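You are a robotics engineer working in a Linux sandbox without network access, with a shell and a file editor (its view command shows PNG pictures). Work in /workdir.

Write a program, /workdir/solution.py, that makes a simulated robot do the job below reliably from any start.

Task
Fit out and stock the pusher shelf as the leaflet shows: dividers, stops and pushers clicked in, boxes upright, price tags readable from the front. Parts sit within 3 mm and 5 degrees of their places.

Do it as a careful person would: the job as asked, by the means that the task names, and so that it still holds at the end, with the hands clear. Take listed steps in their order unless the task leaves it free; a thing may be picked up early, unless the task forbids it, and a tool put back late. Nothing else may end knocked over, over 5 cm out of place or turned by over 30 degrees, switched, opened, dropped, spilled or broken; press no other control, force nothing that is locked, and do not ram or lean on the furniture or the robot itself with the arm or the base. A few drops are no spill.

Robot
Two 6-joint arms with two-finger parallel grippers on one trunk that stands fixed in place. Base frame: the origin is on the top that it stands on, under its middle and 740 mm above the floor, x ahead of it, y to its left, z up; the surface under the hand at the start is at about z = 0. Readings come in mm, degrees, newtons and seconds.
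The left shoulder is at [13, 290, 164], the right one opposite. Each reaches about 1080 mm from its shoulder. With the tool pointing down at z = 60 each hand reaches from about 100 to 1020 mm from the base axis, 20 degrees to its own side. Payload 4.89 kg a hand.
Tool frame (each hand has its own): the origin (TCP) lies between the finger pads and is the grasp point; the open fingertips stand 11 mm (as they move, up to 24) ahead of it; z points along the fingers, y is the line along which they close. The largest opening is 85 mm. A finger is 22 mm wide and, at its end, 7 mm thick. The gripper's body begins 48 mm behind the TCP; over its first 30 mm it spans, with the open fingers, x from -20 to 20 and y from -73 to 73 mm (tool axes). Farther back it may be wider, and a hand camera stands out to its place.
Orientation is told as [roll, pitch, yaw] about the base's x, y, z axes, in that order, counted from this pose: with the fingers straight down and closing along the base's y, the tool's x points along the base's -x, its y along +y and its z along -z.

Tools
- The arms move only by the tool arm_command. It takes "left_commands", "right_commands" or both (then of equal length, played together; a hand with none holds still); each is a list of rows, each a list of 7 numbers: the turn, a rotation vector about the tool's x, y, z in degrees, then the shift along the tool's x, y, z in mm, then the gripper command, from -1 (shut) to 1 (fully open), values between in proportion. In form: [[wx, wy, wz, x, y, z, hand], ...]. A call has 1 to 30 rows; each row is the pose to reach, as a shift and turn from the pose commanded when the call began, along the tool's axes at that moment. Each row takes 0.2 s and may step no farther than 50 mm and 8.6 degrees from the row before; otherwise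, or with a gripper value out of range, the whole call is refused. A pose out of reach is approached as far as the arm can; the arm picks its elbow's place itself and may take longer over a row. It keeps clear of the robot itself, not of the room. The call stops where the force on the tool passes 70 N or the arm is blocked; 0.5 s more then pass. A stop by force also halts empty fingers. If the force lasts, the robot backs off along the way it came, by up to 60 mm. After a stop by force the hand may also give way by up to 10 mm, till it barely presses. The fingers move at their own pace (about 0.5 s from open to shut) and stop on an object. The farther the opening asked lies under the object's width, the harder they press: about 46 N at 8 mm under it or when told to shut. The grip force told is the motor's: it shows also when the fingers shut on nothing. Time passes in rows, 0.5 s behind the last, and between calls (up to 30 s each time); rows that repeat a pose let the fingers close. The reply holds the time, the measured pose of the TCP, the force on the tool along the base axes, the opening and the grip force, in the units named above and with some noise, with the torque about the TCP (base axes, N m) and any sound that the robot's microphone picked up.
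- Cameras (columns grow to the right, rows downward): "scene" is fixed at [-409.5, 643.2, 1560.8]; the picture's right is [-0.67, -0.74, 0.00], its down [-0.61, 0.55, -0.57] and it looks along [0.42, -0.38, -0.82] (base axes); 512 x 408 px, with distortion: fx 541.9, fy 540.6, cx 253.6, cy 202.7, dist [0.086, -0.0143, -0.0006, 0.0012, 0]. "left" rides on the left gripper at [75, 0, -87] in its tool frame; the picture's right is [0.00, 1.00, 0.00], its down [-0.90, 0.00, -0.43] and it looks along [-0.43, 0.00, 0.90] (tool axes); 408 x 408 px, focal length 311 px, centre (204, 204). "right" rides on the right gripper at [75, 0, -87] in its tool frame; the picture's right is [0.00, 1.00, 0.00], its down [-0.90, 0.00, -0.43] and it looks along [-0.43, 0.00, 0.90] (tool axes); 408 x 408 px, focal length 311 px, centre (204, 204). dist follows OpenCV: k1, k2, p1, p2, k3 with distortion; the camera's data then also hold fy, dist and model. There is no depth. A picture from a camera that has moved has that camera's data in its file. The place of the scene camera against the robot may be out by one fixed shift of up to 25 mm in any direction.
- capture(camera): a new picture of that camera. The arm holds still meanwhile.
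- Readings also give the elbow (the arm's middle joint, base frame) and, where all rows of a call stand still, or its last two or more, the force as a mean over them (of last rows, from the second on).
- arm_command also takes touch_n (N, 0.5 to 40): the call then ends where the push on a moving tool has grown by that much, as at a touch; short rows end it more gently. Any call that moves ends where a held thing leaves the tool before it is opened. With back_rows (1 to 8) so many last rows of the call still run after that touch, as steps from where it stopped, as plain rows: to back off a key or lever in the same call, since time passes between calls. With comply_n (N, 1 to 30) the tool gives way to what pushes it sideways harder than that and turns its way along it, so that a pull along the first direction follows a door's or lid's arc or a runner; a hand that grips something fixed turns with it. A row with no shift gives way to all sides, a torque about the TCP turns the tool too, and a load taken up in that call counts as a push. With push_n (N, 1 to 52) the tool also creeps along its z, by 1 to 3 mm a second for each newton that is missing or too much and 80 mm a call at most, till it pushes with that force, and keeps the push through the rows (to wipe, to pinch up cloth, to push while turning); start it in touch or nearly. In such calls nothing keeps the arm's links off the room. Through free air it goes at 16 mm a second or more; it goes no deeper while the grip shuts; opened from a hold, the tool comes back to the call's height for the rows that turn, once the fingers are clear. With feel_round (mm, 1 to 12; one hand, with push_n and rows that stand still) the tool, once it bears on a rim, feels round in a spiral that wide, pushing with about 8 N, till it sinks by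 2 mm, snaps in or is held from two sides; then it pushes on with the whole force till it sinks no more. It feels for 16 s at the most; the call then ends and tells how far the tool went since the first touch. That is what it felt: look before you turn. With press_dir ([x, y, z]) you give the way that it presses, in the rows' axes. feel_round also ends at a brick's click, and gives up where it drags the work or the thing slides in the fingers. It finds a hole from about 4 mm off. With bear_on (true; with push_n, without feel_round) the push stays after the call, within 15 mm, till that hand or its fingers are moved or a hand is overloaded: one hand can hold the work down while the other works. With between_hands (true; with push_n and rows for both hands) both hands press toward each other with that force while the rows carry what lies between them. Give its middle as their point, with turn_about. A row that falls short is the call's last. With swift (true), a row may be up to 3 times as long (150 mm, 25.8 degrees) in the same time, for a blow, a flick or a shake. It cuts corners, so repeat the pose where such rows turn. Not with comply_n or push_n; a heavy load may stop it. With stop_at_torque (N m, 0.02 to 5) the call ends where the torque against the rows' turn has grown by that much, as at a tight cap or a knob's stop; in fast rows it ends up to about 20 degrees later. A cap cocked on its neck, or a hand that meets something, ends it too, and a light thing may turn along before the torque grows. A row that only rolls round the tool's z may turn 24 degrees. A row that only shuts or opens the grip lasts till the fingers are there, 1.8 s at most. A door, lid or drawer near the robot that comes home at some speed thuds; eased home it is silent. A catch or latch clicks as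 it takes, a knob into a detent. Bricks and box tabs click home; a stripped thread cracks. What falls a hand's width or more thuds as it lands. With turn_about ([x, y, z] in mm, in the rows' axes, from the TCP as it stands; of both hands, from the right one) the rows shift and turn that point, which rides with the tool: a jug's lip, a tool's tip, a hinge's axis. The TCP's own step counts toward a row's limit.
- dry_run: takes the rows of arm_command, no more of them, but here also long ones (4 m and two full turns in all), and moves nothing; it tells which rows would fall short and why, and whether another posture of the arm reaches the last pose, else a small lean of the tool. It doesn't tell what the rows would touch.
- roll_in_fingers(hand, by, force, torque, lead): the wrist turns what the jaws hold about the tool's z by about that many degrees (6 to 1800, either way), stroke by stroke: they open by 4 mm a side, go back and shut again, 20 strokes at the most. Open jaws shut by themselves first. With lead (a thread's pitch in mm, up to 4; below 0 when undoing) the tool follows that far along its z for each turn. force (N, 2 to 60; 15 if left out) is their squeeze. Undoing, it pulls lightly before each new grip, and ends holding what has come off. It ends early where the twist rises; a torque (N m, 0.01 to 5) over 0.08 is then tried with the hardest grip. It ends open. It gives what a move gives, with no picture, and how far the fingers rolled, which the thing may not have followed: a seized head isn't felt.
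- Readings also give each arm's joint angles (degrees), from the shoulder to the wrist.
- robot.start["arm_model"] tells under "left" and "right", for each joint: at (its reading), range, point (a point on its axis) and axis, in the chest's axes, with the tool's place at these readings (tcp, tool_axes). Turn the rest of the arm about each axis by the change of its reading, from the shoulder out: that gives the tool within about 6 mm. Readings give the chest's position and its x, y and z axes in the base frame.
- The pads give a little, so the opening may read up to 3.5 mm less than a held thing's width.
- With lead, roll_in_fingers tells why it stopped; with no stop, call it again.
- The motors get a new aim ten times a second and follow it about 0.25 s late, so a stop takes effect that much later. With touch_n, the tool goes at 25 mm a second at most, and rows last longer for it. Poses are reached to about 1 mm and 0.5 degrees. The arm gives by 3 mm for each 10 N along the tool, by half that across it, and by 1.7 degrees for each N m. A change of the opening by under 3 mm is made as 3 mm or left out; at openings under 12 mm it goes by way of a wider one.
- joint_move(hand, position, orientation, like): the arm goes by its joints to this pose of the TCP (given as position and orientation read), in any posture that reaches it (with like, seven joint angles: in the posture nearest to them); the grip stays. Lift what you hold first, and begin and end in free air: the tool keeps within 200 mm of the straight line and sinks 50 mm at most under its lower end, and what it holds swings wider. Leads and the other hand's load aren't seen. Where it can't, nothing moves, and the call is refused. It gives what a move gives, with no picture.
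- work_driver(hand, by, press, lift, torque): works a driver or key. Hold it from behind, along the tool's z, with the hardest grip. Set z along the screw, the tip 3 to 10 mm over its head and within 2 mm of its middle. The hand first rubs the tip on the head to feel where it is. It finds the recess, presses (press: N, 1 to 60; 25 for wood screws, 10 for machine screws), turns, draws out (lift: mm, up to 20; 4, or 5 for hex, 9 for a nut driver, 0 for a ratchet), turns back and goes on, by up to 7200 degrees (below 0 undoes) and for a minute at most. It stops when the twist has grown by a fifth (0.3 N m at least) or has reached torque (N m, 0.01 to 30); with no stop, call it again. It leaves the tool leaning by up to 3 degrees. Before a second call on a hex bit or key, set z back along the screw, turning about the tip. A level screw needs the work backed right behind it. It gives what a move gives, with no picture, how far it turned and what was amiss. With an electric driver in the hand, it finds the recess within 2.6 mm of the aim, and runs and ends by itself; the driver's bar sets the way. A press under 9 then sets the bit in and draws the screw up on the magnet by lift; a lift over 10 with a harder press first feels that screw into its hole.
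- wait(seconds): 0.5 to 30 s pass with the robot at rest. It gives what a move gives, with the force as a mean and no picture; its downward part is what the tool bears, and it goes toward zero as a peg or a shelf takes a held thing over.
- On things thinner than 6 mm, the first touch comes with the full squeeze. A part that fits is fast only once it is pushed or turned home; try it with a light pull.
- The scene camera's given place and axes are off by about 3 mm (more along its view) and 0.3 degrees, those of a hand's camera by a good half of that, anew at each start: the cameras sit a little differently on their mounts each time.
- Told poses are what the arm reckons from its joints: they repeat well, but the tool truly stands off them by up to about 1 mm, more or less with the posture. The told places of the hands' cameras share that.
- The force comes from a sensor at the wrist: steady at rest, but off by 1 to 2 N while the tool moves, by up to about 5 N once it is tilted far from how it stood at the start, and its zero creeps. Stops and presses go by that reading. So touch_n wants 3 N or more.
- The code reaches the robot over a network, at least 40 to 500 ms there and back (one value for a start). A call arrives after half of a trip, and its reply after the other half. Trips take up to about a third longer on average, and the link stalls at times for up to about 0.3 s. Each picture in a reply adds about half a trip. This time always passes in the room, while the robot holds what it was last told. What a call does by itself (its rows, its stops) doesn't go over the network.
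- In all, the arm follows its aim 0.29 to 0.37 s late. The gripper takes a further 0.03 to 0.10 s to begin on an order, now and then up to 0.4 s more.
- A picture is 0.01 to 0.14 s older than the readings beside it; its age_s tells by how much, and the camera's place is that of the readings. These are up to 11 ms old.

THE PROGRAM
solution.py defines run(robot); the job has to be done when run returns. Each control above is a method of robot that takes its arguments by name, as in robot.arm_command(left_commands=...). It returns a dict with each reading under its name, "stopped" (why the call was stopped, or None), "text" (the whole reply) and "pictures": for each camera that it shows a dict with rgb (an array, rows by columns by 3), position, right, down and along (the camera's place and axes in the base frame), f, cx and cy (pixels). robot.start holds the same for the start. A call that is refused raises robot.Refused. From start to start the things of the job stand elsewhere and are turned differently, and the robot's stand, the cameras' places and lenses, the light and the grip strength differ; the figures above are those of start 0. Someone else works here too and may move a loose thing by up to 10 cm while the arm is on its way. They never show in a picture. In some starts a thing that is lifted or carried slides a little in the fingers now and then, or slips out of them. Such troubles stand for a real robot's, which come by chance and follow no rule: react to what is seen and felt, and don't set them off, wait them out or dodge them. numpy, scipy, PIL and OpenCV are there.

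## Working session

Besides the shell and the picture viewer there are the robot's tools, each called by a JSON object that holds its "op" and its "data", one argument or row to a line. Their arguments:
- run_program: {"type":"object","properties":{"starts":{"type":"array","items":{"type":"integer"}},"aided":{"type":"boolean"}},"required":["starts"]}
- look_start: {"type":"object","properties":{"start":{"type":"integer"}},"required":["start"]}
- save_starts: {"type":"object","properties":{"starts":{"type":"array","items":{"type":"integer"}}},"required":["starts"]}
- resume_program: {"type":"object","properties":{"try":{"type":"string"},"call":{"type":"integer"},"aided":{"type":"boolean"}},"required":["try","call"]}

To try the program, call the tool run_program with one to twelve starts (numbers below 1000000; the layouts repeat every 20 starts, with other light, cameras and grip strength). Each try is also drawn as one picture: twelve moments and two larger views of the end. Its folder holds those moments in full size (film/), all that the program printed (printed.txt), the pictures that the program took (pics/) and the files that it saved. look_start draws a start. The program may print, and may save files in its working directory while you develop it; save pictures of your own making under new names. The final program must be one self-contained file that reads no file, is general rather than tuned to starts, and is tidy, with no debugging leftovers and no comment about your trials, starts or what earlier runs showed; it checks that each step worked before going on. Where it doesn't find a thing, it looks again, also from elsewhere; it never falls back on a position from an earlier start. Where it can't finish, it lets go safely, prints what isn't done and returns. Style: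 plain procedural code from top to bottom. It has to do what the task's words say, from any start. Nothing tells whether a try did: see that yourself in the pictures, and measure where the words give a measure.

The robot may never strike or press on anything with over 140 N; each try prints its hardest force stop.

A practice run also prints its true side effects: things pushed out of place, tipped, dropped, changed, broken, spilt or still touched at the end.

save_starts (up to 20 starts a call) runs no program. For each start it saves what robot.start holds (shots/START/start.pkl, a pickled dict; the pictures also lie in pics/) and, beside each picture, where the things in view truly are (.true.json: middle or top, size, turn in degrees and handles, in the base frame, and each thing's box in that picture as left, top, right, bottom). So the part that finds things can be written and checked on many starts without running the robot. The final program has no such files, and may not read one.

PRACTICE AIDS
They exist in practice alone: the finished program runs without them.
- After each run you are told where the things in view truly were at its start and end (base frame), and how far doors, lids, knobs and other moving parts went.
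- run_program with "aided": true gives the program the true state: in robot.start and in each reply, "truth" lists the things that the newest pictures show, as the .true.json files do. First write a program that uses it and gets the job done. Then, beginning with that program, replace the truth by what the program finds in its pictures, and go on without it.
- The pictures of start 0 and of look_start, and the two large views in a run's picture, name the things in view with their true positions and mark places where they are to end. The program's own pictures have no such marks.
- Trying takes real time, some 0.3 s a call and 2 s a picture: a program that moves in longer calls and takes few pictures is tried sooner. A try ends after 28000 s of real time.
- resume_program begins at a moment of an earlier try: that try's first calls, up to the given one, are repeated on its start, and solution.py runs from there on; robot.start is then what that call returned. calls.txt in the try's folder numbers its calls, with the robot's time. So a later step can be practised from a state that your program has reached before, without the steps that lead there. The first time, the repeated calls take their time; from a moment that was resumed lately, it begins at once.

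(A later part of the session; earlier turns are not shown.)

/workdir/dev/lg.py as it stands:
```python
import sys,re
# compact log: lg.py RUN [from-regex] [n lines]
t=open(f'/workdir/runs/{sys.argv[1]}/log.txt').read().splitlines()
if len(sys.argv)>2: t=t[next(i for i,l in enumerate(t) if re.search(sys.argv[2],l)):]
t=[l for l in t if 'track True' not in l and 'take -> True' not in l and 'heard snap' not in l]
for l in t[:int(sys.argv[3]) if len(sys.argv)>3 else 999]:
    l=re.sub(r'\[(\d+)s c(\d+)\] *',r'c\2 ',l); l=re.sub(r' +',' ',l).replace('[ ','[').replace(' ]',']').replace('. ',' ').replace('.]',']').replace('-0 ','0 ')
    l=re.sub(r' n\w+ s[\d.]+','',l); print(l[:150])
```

```bash
cd /workdir; ls; wc -l src/*.py; python3 dev/lg.py 024_start6 | tail -60
```

```text
data
dev
montage.py
pics
runs
shots
solution.py
src
start0
view
  112 src/a_geometry.py
  115 src/b_shapes.py
   64 src/c_parts.py
  555 src/d_vision.py
  260 src/e_motion.py
  261 src/f_plan.py
  494 src/g_job.py
 1861 total
c77 survey 19 [4, 7, 6] [323.75 51.87 28] -0.05 [324.4 52.3 28.1]
c77 FILL divider white (26, -108.0, -6.0) real 166
c79 take left>shelf white divider (332.4,301.7,27.0) yaw 91.6 tilt 0 w3 open15 tilt 0->0 tip[0 0 24] way1 cost 0.8
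c90 DROP white divider [339 164 203] 0.38
 heard thud
c92 find_lost [('divider', 2)]
c106 search 2 4 1s ['white divider (338.5,164.0,55.0) yaw -54.0 tilt 0 TRUE [0 0 0] yaw 0 tilt 0/0']
c108 take left>shelf white divider (338.5,164.0,55.0) yaw -54.0 tilt 0 w3 open15 tilt 0->0 tip[0 0 24] way1 cost 0.8
c122 lower 0.7 [0.3, -0.1, 1.4]
c123 click True [0.1 0.5 -0.4] [0.3 0 -0.1] [-9.1, 13.7, 48.6]
c125 FILL divider white (26, -36.0, -6.0) real 298
c127 take left>shelf white divider (426.8,296.8,27.0) yaw 118.8 tilt 0 w3 open15 tilt 0->0 tip[0 0 24] way1 cost 0.8
c142 lower 5.7 [1.0, 0.0, -1.1]
c144 click True [-0.5 0.3 2.5] [1.2 -1 -0.1] [-5.2, 25.3, 46.0]
c146 FILL divider white (26, 36.0, -6.0) real 392
c149 take left>shelf white divider (268.9,317.2,27.0) yaw 101.8 tilt 0 w3 open15 tilt 8->8 tip[2 0 29.1] way1 cost 1.0
 heard thud
 stopped: stopped in row 4 (left hand): the held thing left the tool; the commanded pose is now the measured one
c161 find_lost [('divider', 2)]
c179 search 3 5 2s ['white divider (296.8,311.4,5.2) yaw -90.4 tilt 98 TRUE [-1 0 -1] yaw 0 tilt 98/98']
c182 take left>shelf white divider (110.5,207.7,27.0) yaw -127.1 tilt 0 w3 open15 tilt 15->15 tip[-5.2 0 24.7] way1 cost 1.2
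c196 lower 8.0 [-2.2, 0.1, -1.5]
 stopped: stopped in row 10 (left hand): it sank and bears again, or is held from two sides; the commanded pose is now the measured one
c197 click True [0.3 -0.6 4.4] [-0.1 0.8 0.1] [0.7, -0.5, 1.1]
c199 FILL divider white (26, 108.0, -6.0) real 528
c201 take left>hand white divider (296.8,311.4,5.2) yaw -90.4 tilt 98 w7 open19 tilt 8->45 tip[-55 -3.5 3.5] way1 cost 4.8
c210 SLIDE white divider 14
c218 has_slid False [-2 -1.5 -0] [0 0 -8.2] 31 0.24 False 4 TRUE [0 14 3] yaw 0 tilt 44/45
c225 hand_over False
c225 put_on_table None
c225 put_on_table None
c231 END real 620 cpu 30
```

```bash
cd /workdir; cat src/e_motion.py
```

```text
# ---------------------------------------------------------------- room to move

MARGINS, RELIEF_CORNER, RELIEF_SIZE = (1, 2, 4, 8, 14), np.array([-100, -800]), (920, 1600)
CARRY_HEIGHT, SLIDE, STANDOFF, LEAST_ROOM = 140.0, 24.0, 100.0, 12.0


def heights(points):
    top = np.zeros(RELIEF_SIZE, np.float32)
    cells = np.clip(np.round(points[:, :2] - RELIEF_CORNER).astype(int), 0, np.subtract(RELIEF_SIZE, 1))
    np.maximum.at(top, tuple(cells.T), points[:, 2])
    return top


def widened(top, radius):
    return cv2.dilate(top, cv2.getStructuringElement(cv2.MORPH_ELLIPSE, (2 * radius + 1,) * 2))


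def relief(without=None):
    """For each of the margins, the height that a hand has to keep over each spot of the table."""
    if world["leaflet"] is NOWHERE:
        return [np.full(RELIEF_SIZE, CARRY_HEIGHT - 15, np.float32)] * len(MARGINS)
    if "fixtures" not in world:
        world["fixtures"] = (widened(heights(apply(world["shelf"], skin(SHELF, 2))), 2),
                             widened(heights(apply(world["leaflet"], skin(LEAFLET, 5))), 10))
    floor, top = world["fixtures"]
    others = [points_of(thing) for thing in world["things"] if thing is not without]
    top, maps = np.maximum(top, heights(np.vstack(others + [np.zeros((1, 3))]))), []
    for before, margin in zip((0, *MARGINS), MARGINS):
        top, floor = widened(top, margin - before), widened(floor, margin - before)
        maps.append(np.maximum(top + (top > 0) * np.float32(margin / 2 + 1), floor + 1.5))
    return maps


def margin_of(points, maps):
    """The widest of the margins that the points keep, or 0."""
    cells = tuple(np.clip(np.round(points[:, :2] - RELIEF_CORNER).astype(int), 0, np.subtract(RELIEF_SIZE, 1)).T)
    kept = 0
    for margin, top in zip(MARGINS, maps):
        if (points[:, 2] < top[cells]).any():
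            break
        kept = margin
    return kept


def load_points(hand, tool):
    held = world["held"].get(hand)
    return apply(tool @ inv(held["grip"]), PARTS[held["kind"]]["points"][::3]) if held else np.zeros((0, 3))


def other_of(hand):
    return HANDS[hand == "left"]


def under_shoulder(hand, pans):
    """The things that the shoulder's low housing would meet at these angles of the arm's first joint."""
    angles = np.radians(pans)
    ways = np.column_stack([-np.sin(angles), -SIDE[hand] * np.cos(angles)])
    housing = ARM_BASE[:2] * (1, SIDE[hand]) + np.vstack([ways * 110, ways * 160])
    tall = [thing for thing in world["things"] if thing["kind"] == "box" and thing["pose"][2, 2] ** 2 > 0.5]
    return [thing for thing in tall if norm(housing - middle_of(thing)[:2], axis=1).min() < 60]


@functools.cache
def park_pose(hand):
    """An idle arm stands up high over its base, with its shoulder turned away from the table."""
    return arm_chain(hand, (45, -25, 55, 30, 90, 0))[-1]


def idle_arm(hand, tool=None):
    """The capsules of the robot's trunk and of this arm, parked or with its tool at this pose."""
    joints = arm_joints(hand, park_pose(hand) if tool is None else tool)
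    return TRUNK + (arm_capsules(hand, joints) if joints is not None else [])


def body_room(hand, tool, maps, rest):
    """How far the open hand and the wrist keep from their own arm and the rest of the robot; -1 if the arm can't be there."""
    joints = arm_joints(hand, tool)
    if joints is None or under_shoulder(hand, joints[:1]):
        return -1
    arm = arm_capsules(hand, joints)
    axes = np.vstack([np.linspace(start, end, 7) for start, end, _ in arm[4:]])
    shell = np.vstack([axes + shift for shift in ((0, 0, -48), (35, 0, -33), (48, 0, 0))])
    points = np.vstack([hand_points(tool, OPEN)[::17], load_points(hand, tool)[::17]])
    if margin_of(shell, maps) < 4 or max(shell[:, 0].max(), points[:, 0].max()) > world["far edge"] + 20:
        return -1
    return min(room_to(arm[:3] + rest, points), room_to(arm[:3], axes[7:]) - 38, room_to(rest, axes) - 42)


def legs(start, path, length=46, angle=8):
    """The path cut into steps that are short enough for a row each."""
    poses = []
    for end in path:
        count = int(max(np.divide(gap(start, end), (length, angle)))) + 1
        poses += [between(start, end, (k + 1) / count) for k in range(count)]
        start = end
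    return poses


def path_is_clear(hand, start, path, opening, maps, rest):
    before = arm_joints(hand, start)
    least = min(30, *(body_room(hand, pose, maps, rest) - 3 for pose in (start, path[-1])))
    for pose in legs(start, path, 16, 5):
        joints = arm_joints(hand, pose)
        if joints is None or before is not None and abs(joints - before).max() > 25:
            return False
        points = np.vstack([hand_points(pose, opening), load_points(hand, pose)])
        if margin_of(points, maps) < 8 or body_room(hand, pose, maps, rest) < max(least, 15):
            return False
        before = joints
    return True


def raised(pose, height):
    return frame((0, 0, height)) @ pose


def way_out(hand, tool, opening, maps, load, rest):
    """The way from a low pose up to where the hand and its load (points in the tool frame) clear all things, or None.

    It leads straight up, unless a slanting way keeps farther from the robot's own body.
    """
    rise = CARRY_HEIGHT - np.vstack([hand_points(tool, opening), apply(tool, load) - 15 * UP])[:, 2].min()
    if rise < 1:
        return [tool]
    outward = unit((tool[:3, 3] - ARM_BASE * (1, SIDE[hand], 1)) * (1, 1, 0))
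    backward = unit(-tool[:3, 2] * (1, 1, 0) + 0.05 * outward)
    ways = [[raised(tool, rise)]] + [[raised(tool, first), raised(frame(distance * way) @ tool, rise)]
                                     for distance in (50, 110) for first in (60, 25) for way in (backward, outward, np.array([-1, 0, 0]))]
    best = (-np.inf, None)
    for way in ways:
        rooms = np.array([body_room(hand, pose, maps, rest) for pose in legs(tool, way, 25)])
        score = np.mean(np.minimum(rooms - 50, 0))
        if (rooms.min() >= LEAST_ROOM and rooms[-1] >= 27 and score > best[0] + 1
                and margin_of(hand_points(way[-1], OPEN), maps) >= 8
                and all(margin_of(np.vstack([hand_points(pose, opening), apply(pose, load)]), maps) >= 4 for pose in legs(way[0], way[1:], 6))):
            best = (score, way)
        if best[0] > -2:
            break
    return best[1]


# ---------------------------------------------------------------- moving

class Stuck(Exception):
    """The job can't go on."""


def tool_of(hand):
    return world["offset"][hand] @ tool_pose(world["reply"], hand)


def rest_of(hand):
    other = tool_of(other_of(hand))
    return idle_arm(other_of(hand), other) + [(*apply(other, [(0, 0, -100), (0, 0, 0)]), 45)]


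def rows_for(hand, poses):
    grip, turn, rows = np.clip(world["opening"][hand] / 42.5 - 1, -1, 1), np.zeros(3), []
    for step in (inv(world["aim"][hand]) @ pose for pose in poses):
        turn = min((turn_of(step) - whole * unit(turn_of(step)) for whole in (0, 360)), key=lambda option: norm(option - turn))
        rows.append([float(value) for value in (*turn, *step[:3, 3], grip)])
    return {hand + "_commands": rows}


def command(hand, poses, **options):
    """One call. The next one's rows count from between the pose that was asked and the one that was reached."""
    world["reply"] = world["robot"].arm_command(**rows_for(hand, poses), **options)
    distance, angle = gap(tool_of(hand), poses[-1])
    near = distance < 2.5 and angle < 1.5 and not world["reply"]["stopped"] and "push_n" not in options
    world["aim"][hand] = between(poses[-1], tool_of(hand), 0.5) if near else tool_of(hand)
    return not world["reply"]["stopped"] and distance < 5 and angle < 3


def drive(hand, path, length=46, **options):
    """Follow the path in straight legs, and tell whether the hand got to its end."""
    poses = legs(world["aim"][hand], path, length)
    return all(command(hand, poses[first:first + 21], **options) for first in range(0, len(poses), 21))


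def set_opening(hand, opening):
    world["opening"][hand] = opening
    command(hand, [world["aim"][hand]])


def in_reach(hand, path, then):
    """Ask the robot whether the arm can follow the path, and in finer steps the poses after it."""
    far, near = legs(world["aim"][hand], path), legs(path[-1], then, 20)
    near = near[::-(len(near) // 19 + 1)][::-1]
    far = far[::-(len(far) // (30 - len(near)) + 1)][::-1]
    return "fall short" not in world["robot"].dry_run(**rows_for(hand, far + near))["text"]


def routes(hand, start, end):
    """Ways between two high poses: the tool turns as the joints would turn it, on a straight or a swung line, lower or higher."""
    first, last = arm_joints(hand, start), arm_joints(hand, end)
    if first is None or last is None:
        yield [end]
        return
    count = int(abs(last - first).max() / 20) + 2
    shares = np.linspace(0, 1, count + 1)[1:]
    swung = [arm_chain(hand, first + share * (last - first))[-1] for share in shares]
    for rise, straight, out in itertools.product((0, 60, 150), (True, False), (0, 90)):
        path = []
        for share, pose in zip(shares, swung):
            pose, bulge = pose.copy(), min(1, 3 * share, 3 - 3 * share)
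            pose[0 if straight else 2:3, 3] = between(start, end, share)[0 if straight else 2:3, 3]
            pose[:3, 3] += bulge * (rise * UP + out * unit((pose[:3, 3] - ARM_BASE * (1, SIDE[hand], 1)) * (1, 1, 0)))
            path.append(pose)
        yield path


def back_off(hand, poses):
    """After a move along these poses that something has blocked, go back the way it came."""
    if "blocked" in str(world["reply"]["stopped"]):
        drive(hand, poses[np.argmin([gap(pose, tool_of(hand))[0] for pose in poses])::-1])
    return False


def travel(hand, end, then=(), maps=None):
    """Go to a high pose through free air, if the poses that are to follow are in reach as well."""
    start, maps, tries = world["aim"][hand], maps or relief(), 0
    for path in routes(hand, start, end):
        if tries < 3 and path_is_clear(hand, start, path, world["opening"][hand], maps, rest_of(hand)):
            if in_reach(hand, path, then):
                return drive(hand, path) or back_off(hand, [start] + legs(start, path))
            tries += 1
    return False


def rise(hand):
    """Bring a hand up over all things from wherever it is."""
    load = apply(inv(tool_of(hand)), load_points(hand, tool_of(hand)))
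    way = way_out(hand, world["aim"][hand], world["opening"][hand], relief(), load, rest_of(hand))
    return drive(hand, way or [raised(world["aim"][hand], 60)])


def park(hand):
    for _ in range(3):
        if gap(tool_of(hand), park_pose(hand))[0] < 10 or travel(hand, park_pose(hand)):
            return
        rise(hand)
        travel(hand, frame((400, SIDE[hand] * 330, 340)) @ TOOL_DOWN)
    raise Stuck(f"the {hand} arm finds no way back to its side")


def look(hand):
    view = view_from(hand, world["robot"].capture(camera=hand)["pictures"][hand], world["reply"])
    if hand in world["table colour"]:
        read_colours(view)
    return view


def look_from(hand, stations):
    """Pictures from those of the (camera position, target, heading) stations that the hand can get to."""
    park(other_of(hand))
    if hand not in world["held"]:
        world["opening"][hand] = OPEN
    return [look(hand) for station in stations if travel(hand, camera_over(*station))]
```

```bash
cd /workdir; cat src/g_job.py
```

```text
# ---------------------------------------------------------------- finding things

def table_stations(hand):
    stations = (((320, 300, 380), (190, 300, 0)), ((210, 100, 380), (160, 90, 0)), ((330, 0, 430), (330, 0, 0)),
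                ((420, 230, 400), (400, 230, 0)), ((440, 450, 400), (420, 450, 0)), ((340, 520, 380), (210, 500, 0)))
    return [(np.multiply(place, (1, SIDE[hand], 1)), np.multiply(target, (1, SIDE[hand], 1)), 0) for place, target in stations]


def stations_round(target, headings, height, aside):
    return [(target + apply(frame(turn=(0, 0, heading)), (-aside, 0, height)), target, heading) for heading in headings]


def survey():
    """Find the shelf, the leaflet and the loose parts, and settle how each camera sits on its hand."""
    views = []
    for hand in HANDS:
        if not travel(hand, camera_over(*table_stations(hand)[0])):
            raise Stuck(f"the {hand} camera can't be brought over the table")
        views.append(look(hand))
        learn_table_colour(hand, views[-1:])
        read_colours(views[-1])
        search(views[-1:], [entry for entry in STOCK if entry[0] == "box"])
    for hand in HANDS:
        views += look_from(hand, table_stations(hand)[1:])
        learn_table_colour(hand, [view for view in views if view["hand"] == hand])
    for view in views:
        read_colours(view)
    for again in (False, True):
        if again:
            views += look_from("right", stations_round(np.array([350, 0, 0]), (-70, 0, 70), 450, 60))
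        shelf = find_footprint(views, (114, 126), SHELF_TOP, (180, -250), (460, 250))
        leaflet = find_footprint(views, (97, 210), 0, (450, -320), (750, 320))
        if shelf is not None and leaflet is not None:
            break
    else:
        raise Stuck("the shelf and the leaflet weren't both found")
    world["leaflet"], world["shelf"], seen_by = leaflet, shelf, {}
    learn_table_outline(views)
    for hand in HANDS[::-1]:
        for height, aside in ((250, 100), (300, 50)):
            views += look_from(hand, stations_round(shelf[:3, 3], SIDE[hand] * np.array([-85, 0, 85, 170]), height, aside))
            seen_by[hand], share = fit_shelf(hand, [view for view in views if view["hand"] == hand], shelf)
            if share > 0.55:
                break
        else:
            raise Stuck(f"the shelf's pockets don't show clearly to the {hand} camera")
    world["shelf"] = between(*seen_by.values(), 0.5)
    world["shelf"][2, 3] = SHELF_TOP
    for hand in HANDS:
        world["offset"][hand] = world["shelf"] @ inv(seen_by[hand])
        world["aim"][hand] = world["offset"][hand] @ world["aim"][hand]
    del world["fixtures"]
    for place in ((-290, -110, 300), (-240, -150, 260), (-330, -40, 340)):
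        seen = look_from("left", [(apply(leaflet, place), apply(leaflet, (-75, -110, 50)), 0)])
        world["lanes"] = seen and read_lane_colours(seen[0])
        if world["lanes"]:
            break
    else:
        raise Stuck("the order of the goods can't be read from the leaflet")
    take_stock(views)


def take_stock(views):
    """Find all loose things anew."""
    world["things"], world["failed"] = [thing for thing in world["things"] if thing["place"]], []
    update(views)
    find_lost(views=views)


def all_found():
    return not any(missing(kind, colour) for kind, colour, _ in STOCK)


def update(views, any_pose=False):
    """Bring the list of loose things in line with new pictures. Tells where things have gone from."""
    left_from = []
    for thing in loose_things():
        seeing = [view for view in views if shows(view, thing)]
        bare = agreement(thing, seeing)[1] if seeing else 0
        if bare > 0.17:
            moved = fit(thing, seeing)
            if convincing(moved, seeing):
                left_from += [middle_of(thing)] * int(gap(thing["pose"], moved["pose"])[0] > 5)
                thing.update(moved)
            elif bare > 0.3:
                left_from.append(middle_of(thing))
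                forget(thing)
    known = len(world["things"])
    search(views, any_pose=any_pose)
    older, new = [thing for thing in world["things"][:known] if not thing["place"]], world["things"][known:]
    for thing in new:
        orient(thing, views)
    for thing in [thing for thing in older if any(overlap(thing, other) for other in new)]:
        left_from.append(middle_of(thing))
        forget(thing)
    return left_from


def forget(thing):
    world["things"] = [other for other in world["things"] if other is not thing]


def find_lost(near=None, views=()):
    """Look for missing things: round the place where they were last, then over the whole table from new sides."""
    views = list(views)
    rounds = [(hand, table_stations(hand)) for hand in HANDS if not views or near is not None]
    rounds += [(hand, stations_round(np.array([x, SIDE[hand] * y, 0]), (-60, 60), 380, 70))
               for y, x in itertools.product((380, 130), (430, 220)) for hand in HANDS]
    if near is not None:
        hand = HANDS[int(near[1] < 0)] if abs(near[1]) > 200 else world["active"]
        centre = np.array([max(near[0], 160), near[1], 0])
        rounds.sort(key=lambda entry: entry[0] != hand)
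        rounds.insert(0, (hand, stations_round(centre, (-60, 0, 60), 350, 0) + stations_round(centre, (-150, 150), 340, 100)))
    for hand, stations in rounds:
        if all_found():
            return
        if hand not in world["held"]:
            views += look_from(hand, stations)
            update(views, any_pose=len(views) > 2)


def sits_right(thing, views):
    seen = seen_by_print(thing, views)
    return seen is not None and any(max(np.divide(gap(seen["pose"], goal), (2.2, 3.5))) < 1
                                    for _, goal in shelf_goals(thing["kind"], thing["place"]))


def inspect_shelf(hand, views=()):
    """Look at the tags and boxes in the shelf from three sides. Those that don't sit right count as loose again."""
    goods = [thing for thing in world["things"] if thing["place"] and thing["kind"] in PRINT_SIZE]
    if goods:
        views = [*views, *look_from(hand, stations_round(apply(world["shelf"], (-30, 0, 60)), (-85, 0, 85), 230, 70))]
    for thing in [thing for thing in goods if not sits_right(thing, views)]:
        print(f"A {name_of(thing)} doesn't sit right and is put in again.")
        seen = seen_by_print(thing, views)
        thing.update(seen or {}, place=None)
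        if seen is None:
            forget(thing)
    if len([thing for thing in world["things"] if thing["kind"] in PRINT_SIZE and over_shelf(points_of(thing))]) < len(goods):
        find_lost(world["shelf"][:3, 3], views)


# ---------------------------------------------------------------- taking and setting down

def name_of(thing):
    return f"{COLOUR_NAMES[thing['colour']]} {thing['kind']}"


def holds(hand, grasp, force=1):
    opening = world["reply"][hand + "_opening"]
    return world["reply"][hand + "_finger_force"] > force and max(1, grasp["width"] - 9.5) < opening < grasp["width"] + 2.5


def shut_fingers(hand, grasp):
    """Grip with the full force, but a carton just under its width, and anew a little narrower if it has given."""
    opening = world["opening"][hand]
    for squeeze in (2.5, 5.5, 8.5) if grasp["kind"] == "box" else (10,):
        set_opening(hand, max(0, grasp["width"] - squeeze))
        if holds(hand, grasp, 4):
            return True
        set_opening(hand, opening)
    return False


def shut_roughly(hand, grasp):
    """Shut the fingers till they bear, on a carton step by step, and note the width that they find."""
    opening = world["opening"][hand]
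    for asked in np.arange(grasp["width"] - 2, 22, -3.5) if grasp["kind"] == "box" else (0,):
        set_opening(hand, asked)
        grasp["width"] = world["reply"][hand + "_opening"]
        if holds(hand, grasp, 4):
            return True
    set_opening(hand, opening)
    return False


def track(thing, views):
    """Fit the thing that is about to be taken. False if it or another one is no longer where it was."""
    before = thing["pose"]
    gone = update(views[-1:])
    if not gone and any(shows(view, thing) for view in views):
        fitted = fit(thing, views, reaches=(8, 5, 3, 2))
        own, bare = agreement(thing, views[-1:])
        if convincing(fitted, views[-1:]):
            thing.update(fitted)
            orient(thing, views)
        elif shows(views[-1], thing) and (own < 0.35 or bare > 0.1):
            gone = [middle_of(thing)]
            forget(thing)
    if gone and not all_found():
        rise(views[-1]["hand"])
        find_lost(gone[0], views[-1:])
    distance, angle = gap(before, thing["pose"])
    return not gone and distance < 4 and angle < 5


def take(plan):
    """Look at the thing from high and from low, and lift it. True if it is in the hand.

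    A grasp that fails though the thing was seen in its place isn't tried again.
    """
    hand, thing, grasp = plan["hand"], plan["thing"], plan["grasp"]
    way, maps = legs(plan["tool"], plan["way"], 10), relief()
    low = next((k for k in range(3, len(way)) if margin_of(hand_points(way[k], OPEN), maps) >= 8), len(way) - 1)
    views = [look(hand)]
    if not track(thing, views):
        return False
    came_down = drive(hand, [*way[low + 1::4][::-1], way[low]])
    if not came_down or track(thing, views + [look(hand)]):
        if came_down and close_on(hand, thing, grasp, plan["opening"], [plan["tool"]] + way[:low + 1]):
            return lift(hand, plan["way"])
        world["failed"].append((hand, plan["tool"], 12))
    nearest = np.argmin([gap(pose, tool_of(hand))[0] for pose in way])
    if gap(way[nearest], tool_of(hand))[0] < 15:
        drive(hand, way[nearest::4] + way[-1:])
    rise(hand)
    return False


def close_on(hand, thing, grasp, opening, way):
    """Feel down the way, shifted to where the thing was last seen, and shut the fingers on it."""
    way = [thing["pose"] @ grasp["grip"] @ inv(way[0]) @ pose for pose in way[::-1]]
    set_opening(hand, opening)
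    drive(hand, way[:1])
    drive(hand, way[1:], touch_n=7)
    if gap(tool_of(hand), way[-1])[0] < 3:
        reached = tool_of(hand)
        if (shut_roughly if "rough" in grasp else shut_fingers)(hand, grasp):
            off = inv(way[-1]) @ reached
            grip = grasp["grip"] @ frame(off[:3, 3] * (1, 0, 1), turn_of(off) * (0, 1, 0))
            world["held"][hand] = {**grasp, "grip": grip, "colour": thing["colour"]}
            forget(thing)
            return True
    drive(hand, way[::-3] + way[:1])
    return False


def lift(hand, way):
    drive(hand, [raised(world["aim"][hand], 16)], 8) and drive(hand, way, 30)
    return still_held(hand)


def still_held(hand):
    """Whether the hand still has its part. If not, the part is looked for, and what it may have hit is looked over."""
    if holds(hand, world["held"][hand]):
        return True
    print(f"The {name_of(world['held'].pop(hand))} slipped out of the {hand} hand.")
    near = tool_of(hand)[:3, 3]
    rise(hand)
    find_lost(near)
    if norm((near - world["shelf"][:3, 3])[:2]) < 280:
        inspect_shelf(hand)
    return False


def bring_over(hand, goal):
    """Carry the held part over its goal. Gives the way up from there, or None."""
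    held, maps = world["held"][hand], relief()
    tool = goal @ held["grip"]
    way = way_out(hand, tool, release_opening(held), maps, load_of(held), idle_arm(other_of(hand)))
    return way if way and travel(hand, way[-1], [*way[-2::-1], tool], maps) else None


def lower(hand, goal, way):
    """Lower the held part till it bears, by feel wherever it may hang lower than it should. Tells how far above its goal it stops."""
    held, maps = world["held"][hand], relief()
    tool = goal @ held["grip"]
    free = next((height for height in range(6, 130, 8) if margin_of(load_points(hand, raised(tool, height)), maps) >= 8
                 and margin_of(hand_points(raised(tool, height), held["width"]), maps) >= 8), 130)
    if drive(hand, [*way[-2::-1], raised(tool, min(free + SLIDE, way[0][2, 3] - tool[2, 3]))], 35):
        drive(hand, [raised(tool, 9)], 10, touch_n=4) and drive(hand, [raised(tool, -1.5)], 2.5, touch_n=4)
    return height_over(hand, goal)


def height_over(hand, goal):
    return tool_of(hand)[2, 3] - (goal @ world["held"][hand]["grip"])[2, 3]


def heard_click():
    return "snap" in str(world["reply"].get("heard"))


def push_home(hand, goal, force):
    """Push the held part into its pocket, feeling round for it if the part may stand on the rim."""
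    down = [float(value) for value in -world["aim"][hand][2, :3]]
    if not heard_click() and height_over(hand, goal) > POCKET_DEPTH - 2:
        command(hand, [world["aim"][hand]] * 10, push_n=force, feel_round=4, press_dir=down)
    if not heard_click() and holds(hand, world["held"][hand]):
        command(hand, [world["aim"][hand]] * 10, push_n=force, press_dir=down)
    return heard_click()


def let_go(hand, pose, place, way):
    held = world["held"].pop(hand)
    thing = {"kind": held["kind"], "colour": held["colour"], "pose": pose, "place": place, "set down": True}
    world["things"].append(thing)
    set_opening(hand, release_opening(held))
    shift = tool_of(hand)[:3, 3] - (pose @ held["grip"])[:3, 3]
    drive(hand, [frame(shift * (1, 1, 0)) @ pose for pose in way], 30)
    return thing


def put_on_table(hand, goal=None):
    """Set the held part down on a free spot, upright if the grip allows."""
    held = world["held"][hand]
    goals = table_goals(held, hand)
    for _ in range(6):
        goal = best_goal(hand, held, goals, relief(), idle_arm(other_of(hand)))[1] if goal is None else goal
        way = None if goal is None else bring_over(hand, goal)
        if not still_held(hand):
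            return
        if way:
            lower(hand, goal, way)
            if still_held(hand):
                thing = let_go(hand, goal, None, way)
                if "rough" in held:
                    forget(thing)
                    find_lost(goal[:3, 3])
            return
        goals, goal = [entry for entry in goals if goal is None or max(np.divide(gap(entry[1], goal), (50, 45))) > 1], None
    raise Stuck(f"there is no spot for the {name_of(held)}")


def put_in_shelf(hand, place):
    """Bring the held part to its place in the shelf, or else back to the table.

    Tags and boxes are set in and then looked at; all other parts have to click.
    """
    held = world["held"][hand]
    goals = [(gap(tool_of(hand), goal @ held["grip"])[1] / 400, goal) for _, goal in shelf_goals(held["kind"], place)]
    goal = best_goal(hand, held, goals, relief(), idle_arm(other_of(hand)))[1]
    goal = min(goals, key=lambda entry: entry[0])[1] if goal is None else goal
    way = bring_over(hand, goal)
    if way and holds(hand, held):
        if lower(hand, goal, way) < SLIDE and holds(hand, held):
            if held["kind"] == "tag" and height_over(hand, goal) > 2:
                push_home(hand, goal, 12)
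            if held["kind"] in PRINT_SIZE:
                seated = held["kind"] == "box" or height_over(hand, goal) < 2
                thing = let_go(hand, goal, place if seated else None, way)
                set_opening(hand, OPEN)
                view = look(hand)
                if seated and (print_offset(thing, view) is None or not sits_right(thing, [view])):
                    inspect_shelf(hand, [view])
                return
            if push_home(hand, goal, 48):
                let_go(hand, goal, place, way)
                return
        drive(hand, way, 30)
    if still_held(hand):
        put_on_table(hand)


def has_slid(hand, thing):
    """Whether both cameras show that the held thing has slid between the pads. If so, the grip is noted anew."""
    views = [look(either) for either in HANDS]
    seen = fit(thing, views, (0, 2, 4), (12, 8, 5, 3, 2), tool_of(hand))
    slid = convincing(seen, views) and max(np.divide(gap(seen["pose"], thing["pose"]), (4, 6))) > 1
    if slid:
        world["held"][hand]["grip"] = inv(seen["pose"]) @ tool_of(hand)
    return slid


def hand_over(giver, goal, grasp):
    """Hold the part out and take it with the other hand. True if that hand has it then."""
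    taker, held = other_of(giver), world["held"][giver]
    if not travel(giver, goal @ held["grip"]) or not holds(giver, held):
        return False
    thing = {**held, "pose": tool_of(giver) @ inv(held["grip"])}
    way = [thing["pose"] @ grasp["grip"] @ frame((0, 0, -back)) for back in (0, 20, 40, STANDOFF)]
    world["opening"][taker] = OPEN
    passed = (travel(taker, way[-1], way[:1]) and holds(giver, held) and not has_slid(giver, thing)
              and close_on(taker, thing, grasp, grasp["width"] + 14, way))
    if passed:
        del world["held"][giver]
        set_opening(giver, release_opening(held))
        drive(giver, [world["aim"][giver] @ frame((0, 0, -STANDOFF))], 25)
    park(giver if passed else taker)
    return passed


# ---------------------------------------------------------------- the job

def start_on(loose, place):
    """Bring a hand over a thing for the best plan that the arm can follow. Gives that plan, or None."""
    world["refused"] = []
    for plans in choices(loose, place):
        for plan in itertools.islice(plans, 20):
            hand, way = plan["hand"], plan["way"]
            park(other_of(hand))
            world["opening"][hand], world["active"] = OPEN, hand
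            if travel(hand, way[-1], [*way[-2::-1], plan["tool"]]):
                return plan
            world["refused"].append((hand, plan["tool"], 5))
    return None


def next_plan(kind, colour, place):
    """Start on a plan for such a part. If it is missing or out of reach, all loose things are looked for anew."""
    for anew in (False, True, True):
        if anew:
            take_stock([view for hand in HANDS for view in look_from(hand, table_stations(hand))])
        loose = [thing for thing in loose_things() if (thing["kind"], thing["colour"]) == (kind, colour)]
        if loose and (plan := start_on(loose, place)):
            return plan
    raise Stuck(f"no {COLOUR_NAMES[colour]} {kind} " + ("can be got at" if loose else "can be found"))


def advance(kind, colour, place):
    """Take one thing and bring it where it helps most to get such a part to this place in the shelf."""
    plan = next_plan(kind, colour, place)
    hand = plan["hand"]
    world["tried"].append((hand, plan["tool"], 20))
    if not take(plan):
        return
    if plan["to"] == "hand" and hand_over(hand, plan["goal"], plan["second"]):
        hand = world["active"] = other_of(hand)
    if not still_held(hand):
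        return
    if plan["to"] == "shelf" or hand != plan["hand"]:
        put_in_shelf(hand, place)
    else:
        put_on_table(hand, plan["goal"] if plan["to"] == "table" else None)


def steps():
    """The leaflet's steps in their order: kind, colour and place in the shelf."""
    goods = list(zip(world["lanes"], LANES))
    return ([("divider", WHITE, (26, wall, -POCKET_DEPTH)) for wall in LANE_WALLS[::-1]]
            + [("tag", colour, (-91, lane, -POCKET_DEPTH)) for colour, lane in goods]
            + [("stop", ORANGE, (-46, lane, -POCKET_DEPTH)) for lane in LANES]
            + [("box", goods[lane][0], (row, LANES[lane], 0)) for row in (-27, 6) for lane in (0, 2, 1)]
            + [("pusher", BLACK, (47, lane, -POCKET_DEPTH)) for lane in LANES])


def open_steps():
    filled = [thing["place"] for thing in world["things"]]
    return [step for step in steps() if step[2] not in filled]


def stock_shelf():
    """Work on the first step that is open till none is left and the whole shelf has been looked over."""
    tries = {step: [] for step in steps()}
    while open_steps():
        kind, colour, place = step = open_steps()[0]
        world["tried"] = tries[step]
        if len(tries[step]) == 16:
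            raise Stuck(f"no {COLOUR_NAMES[colour]} {kind} could be brought to its place")
        advance(kind, colour, place)
        if not open_steps():
            inspect_shelf(world["active"])


def begin(robot):
    world.clear()
    world.update({"robot": robot, "reply": robot.start, "aim": {hand: tool_pose(robot.start, hand) for hand in HANDS},
                  "opening": dict.fromkeys(HANDS, OPEN), "mount": dict.fromkeys(HANDS, np.eye(4)),
                  "offset": dict.fromkeys(HANDS, np.eye(4)), "table colour": {}, "far edge": np.inf, "shelf": NOWHERE,
                  "leaflet": NOWHERE, "lanes": None, "things": [], "held": {}, "active": "left"})
    for hand in HANDS:
        drive(hand, [raised(tool_of(hand), max(0, 340 - tool_of(hand)[2, 3]))])


def withdraw(hand):
    """Set down what the hand may still hold, right under it if there is no better spot, and take the arm aside."""
    with contextlib.suppress(Stuck):
        if hand in world["held"]:
            put_on_table(hand)
    if hand in world["held"]:
        high = world["aim"][hand]
        drive(hand, [raised(high, -high[2, 3])], 10, touch_n=4)
        set_opening(hand, release_opening(world["held"].pop(hand)))
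        drive(hand, [high], 30)
    park(hand)


def run(robot):
    try:
        begin(robot)
        survey()
        stock_shelf()
    except (Stuck, robot.Refused) as reason:
        print("Stopped:", reason)
    for hand in sorted(HANDS, key=lambda hand: hand not in world["held"]):
        try:
            withdraw(hand)
        except (Stuck, robot.Refused) as reason:
            print("Not done: clearing the hand:", reason)
    if not world["lanes"]:
        print("Not done: the whole job.")
    for kind, colour, (x, y, _) in open_steps() if world["lanes"] else ():
        print(f"Not done: the {COLOUR_NAMES[colour]} {kind} {x:+.0f} mm back and {y:+.0f} mm left of the shelf's middle.")
```

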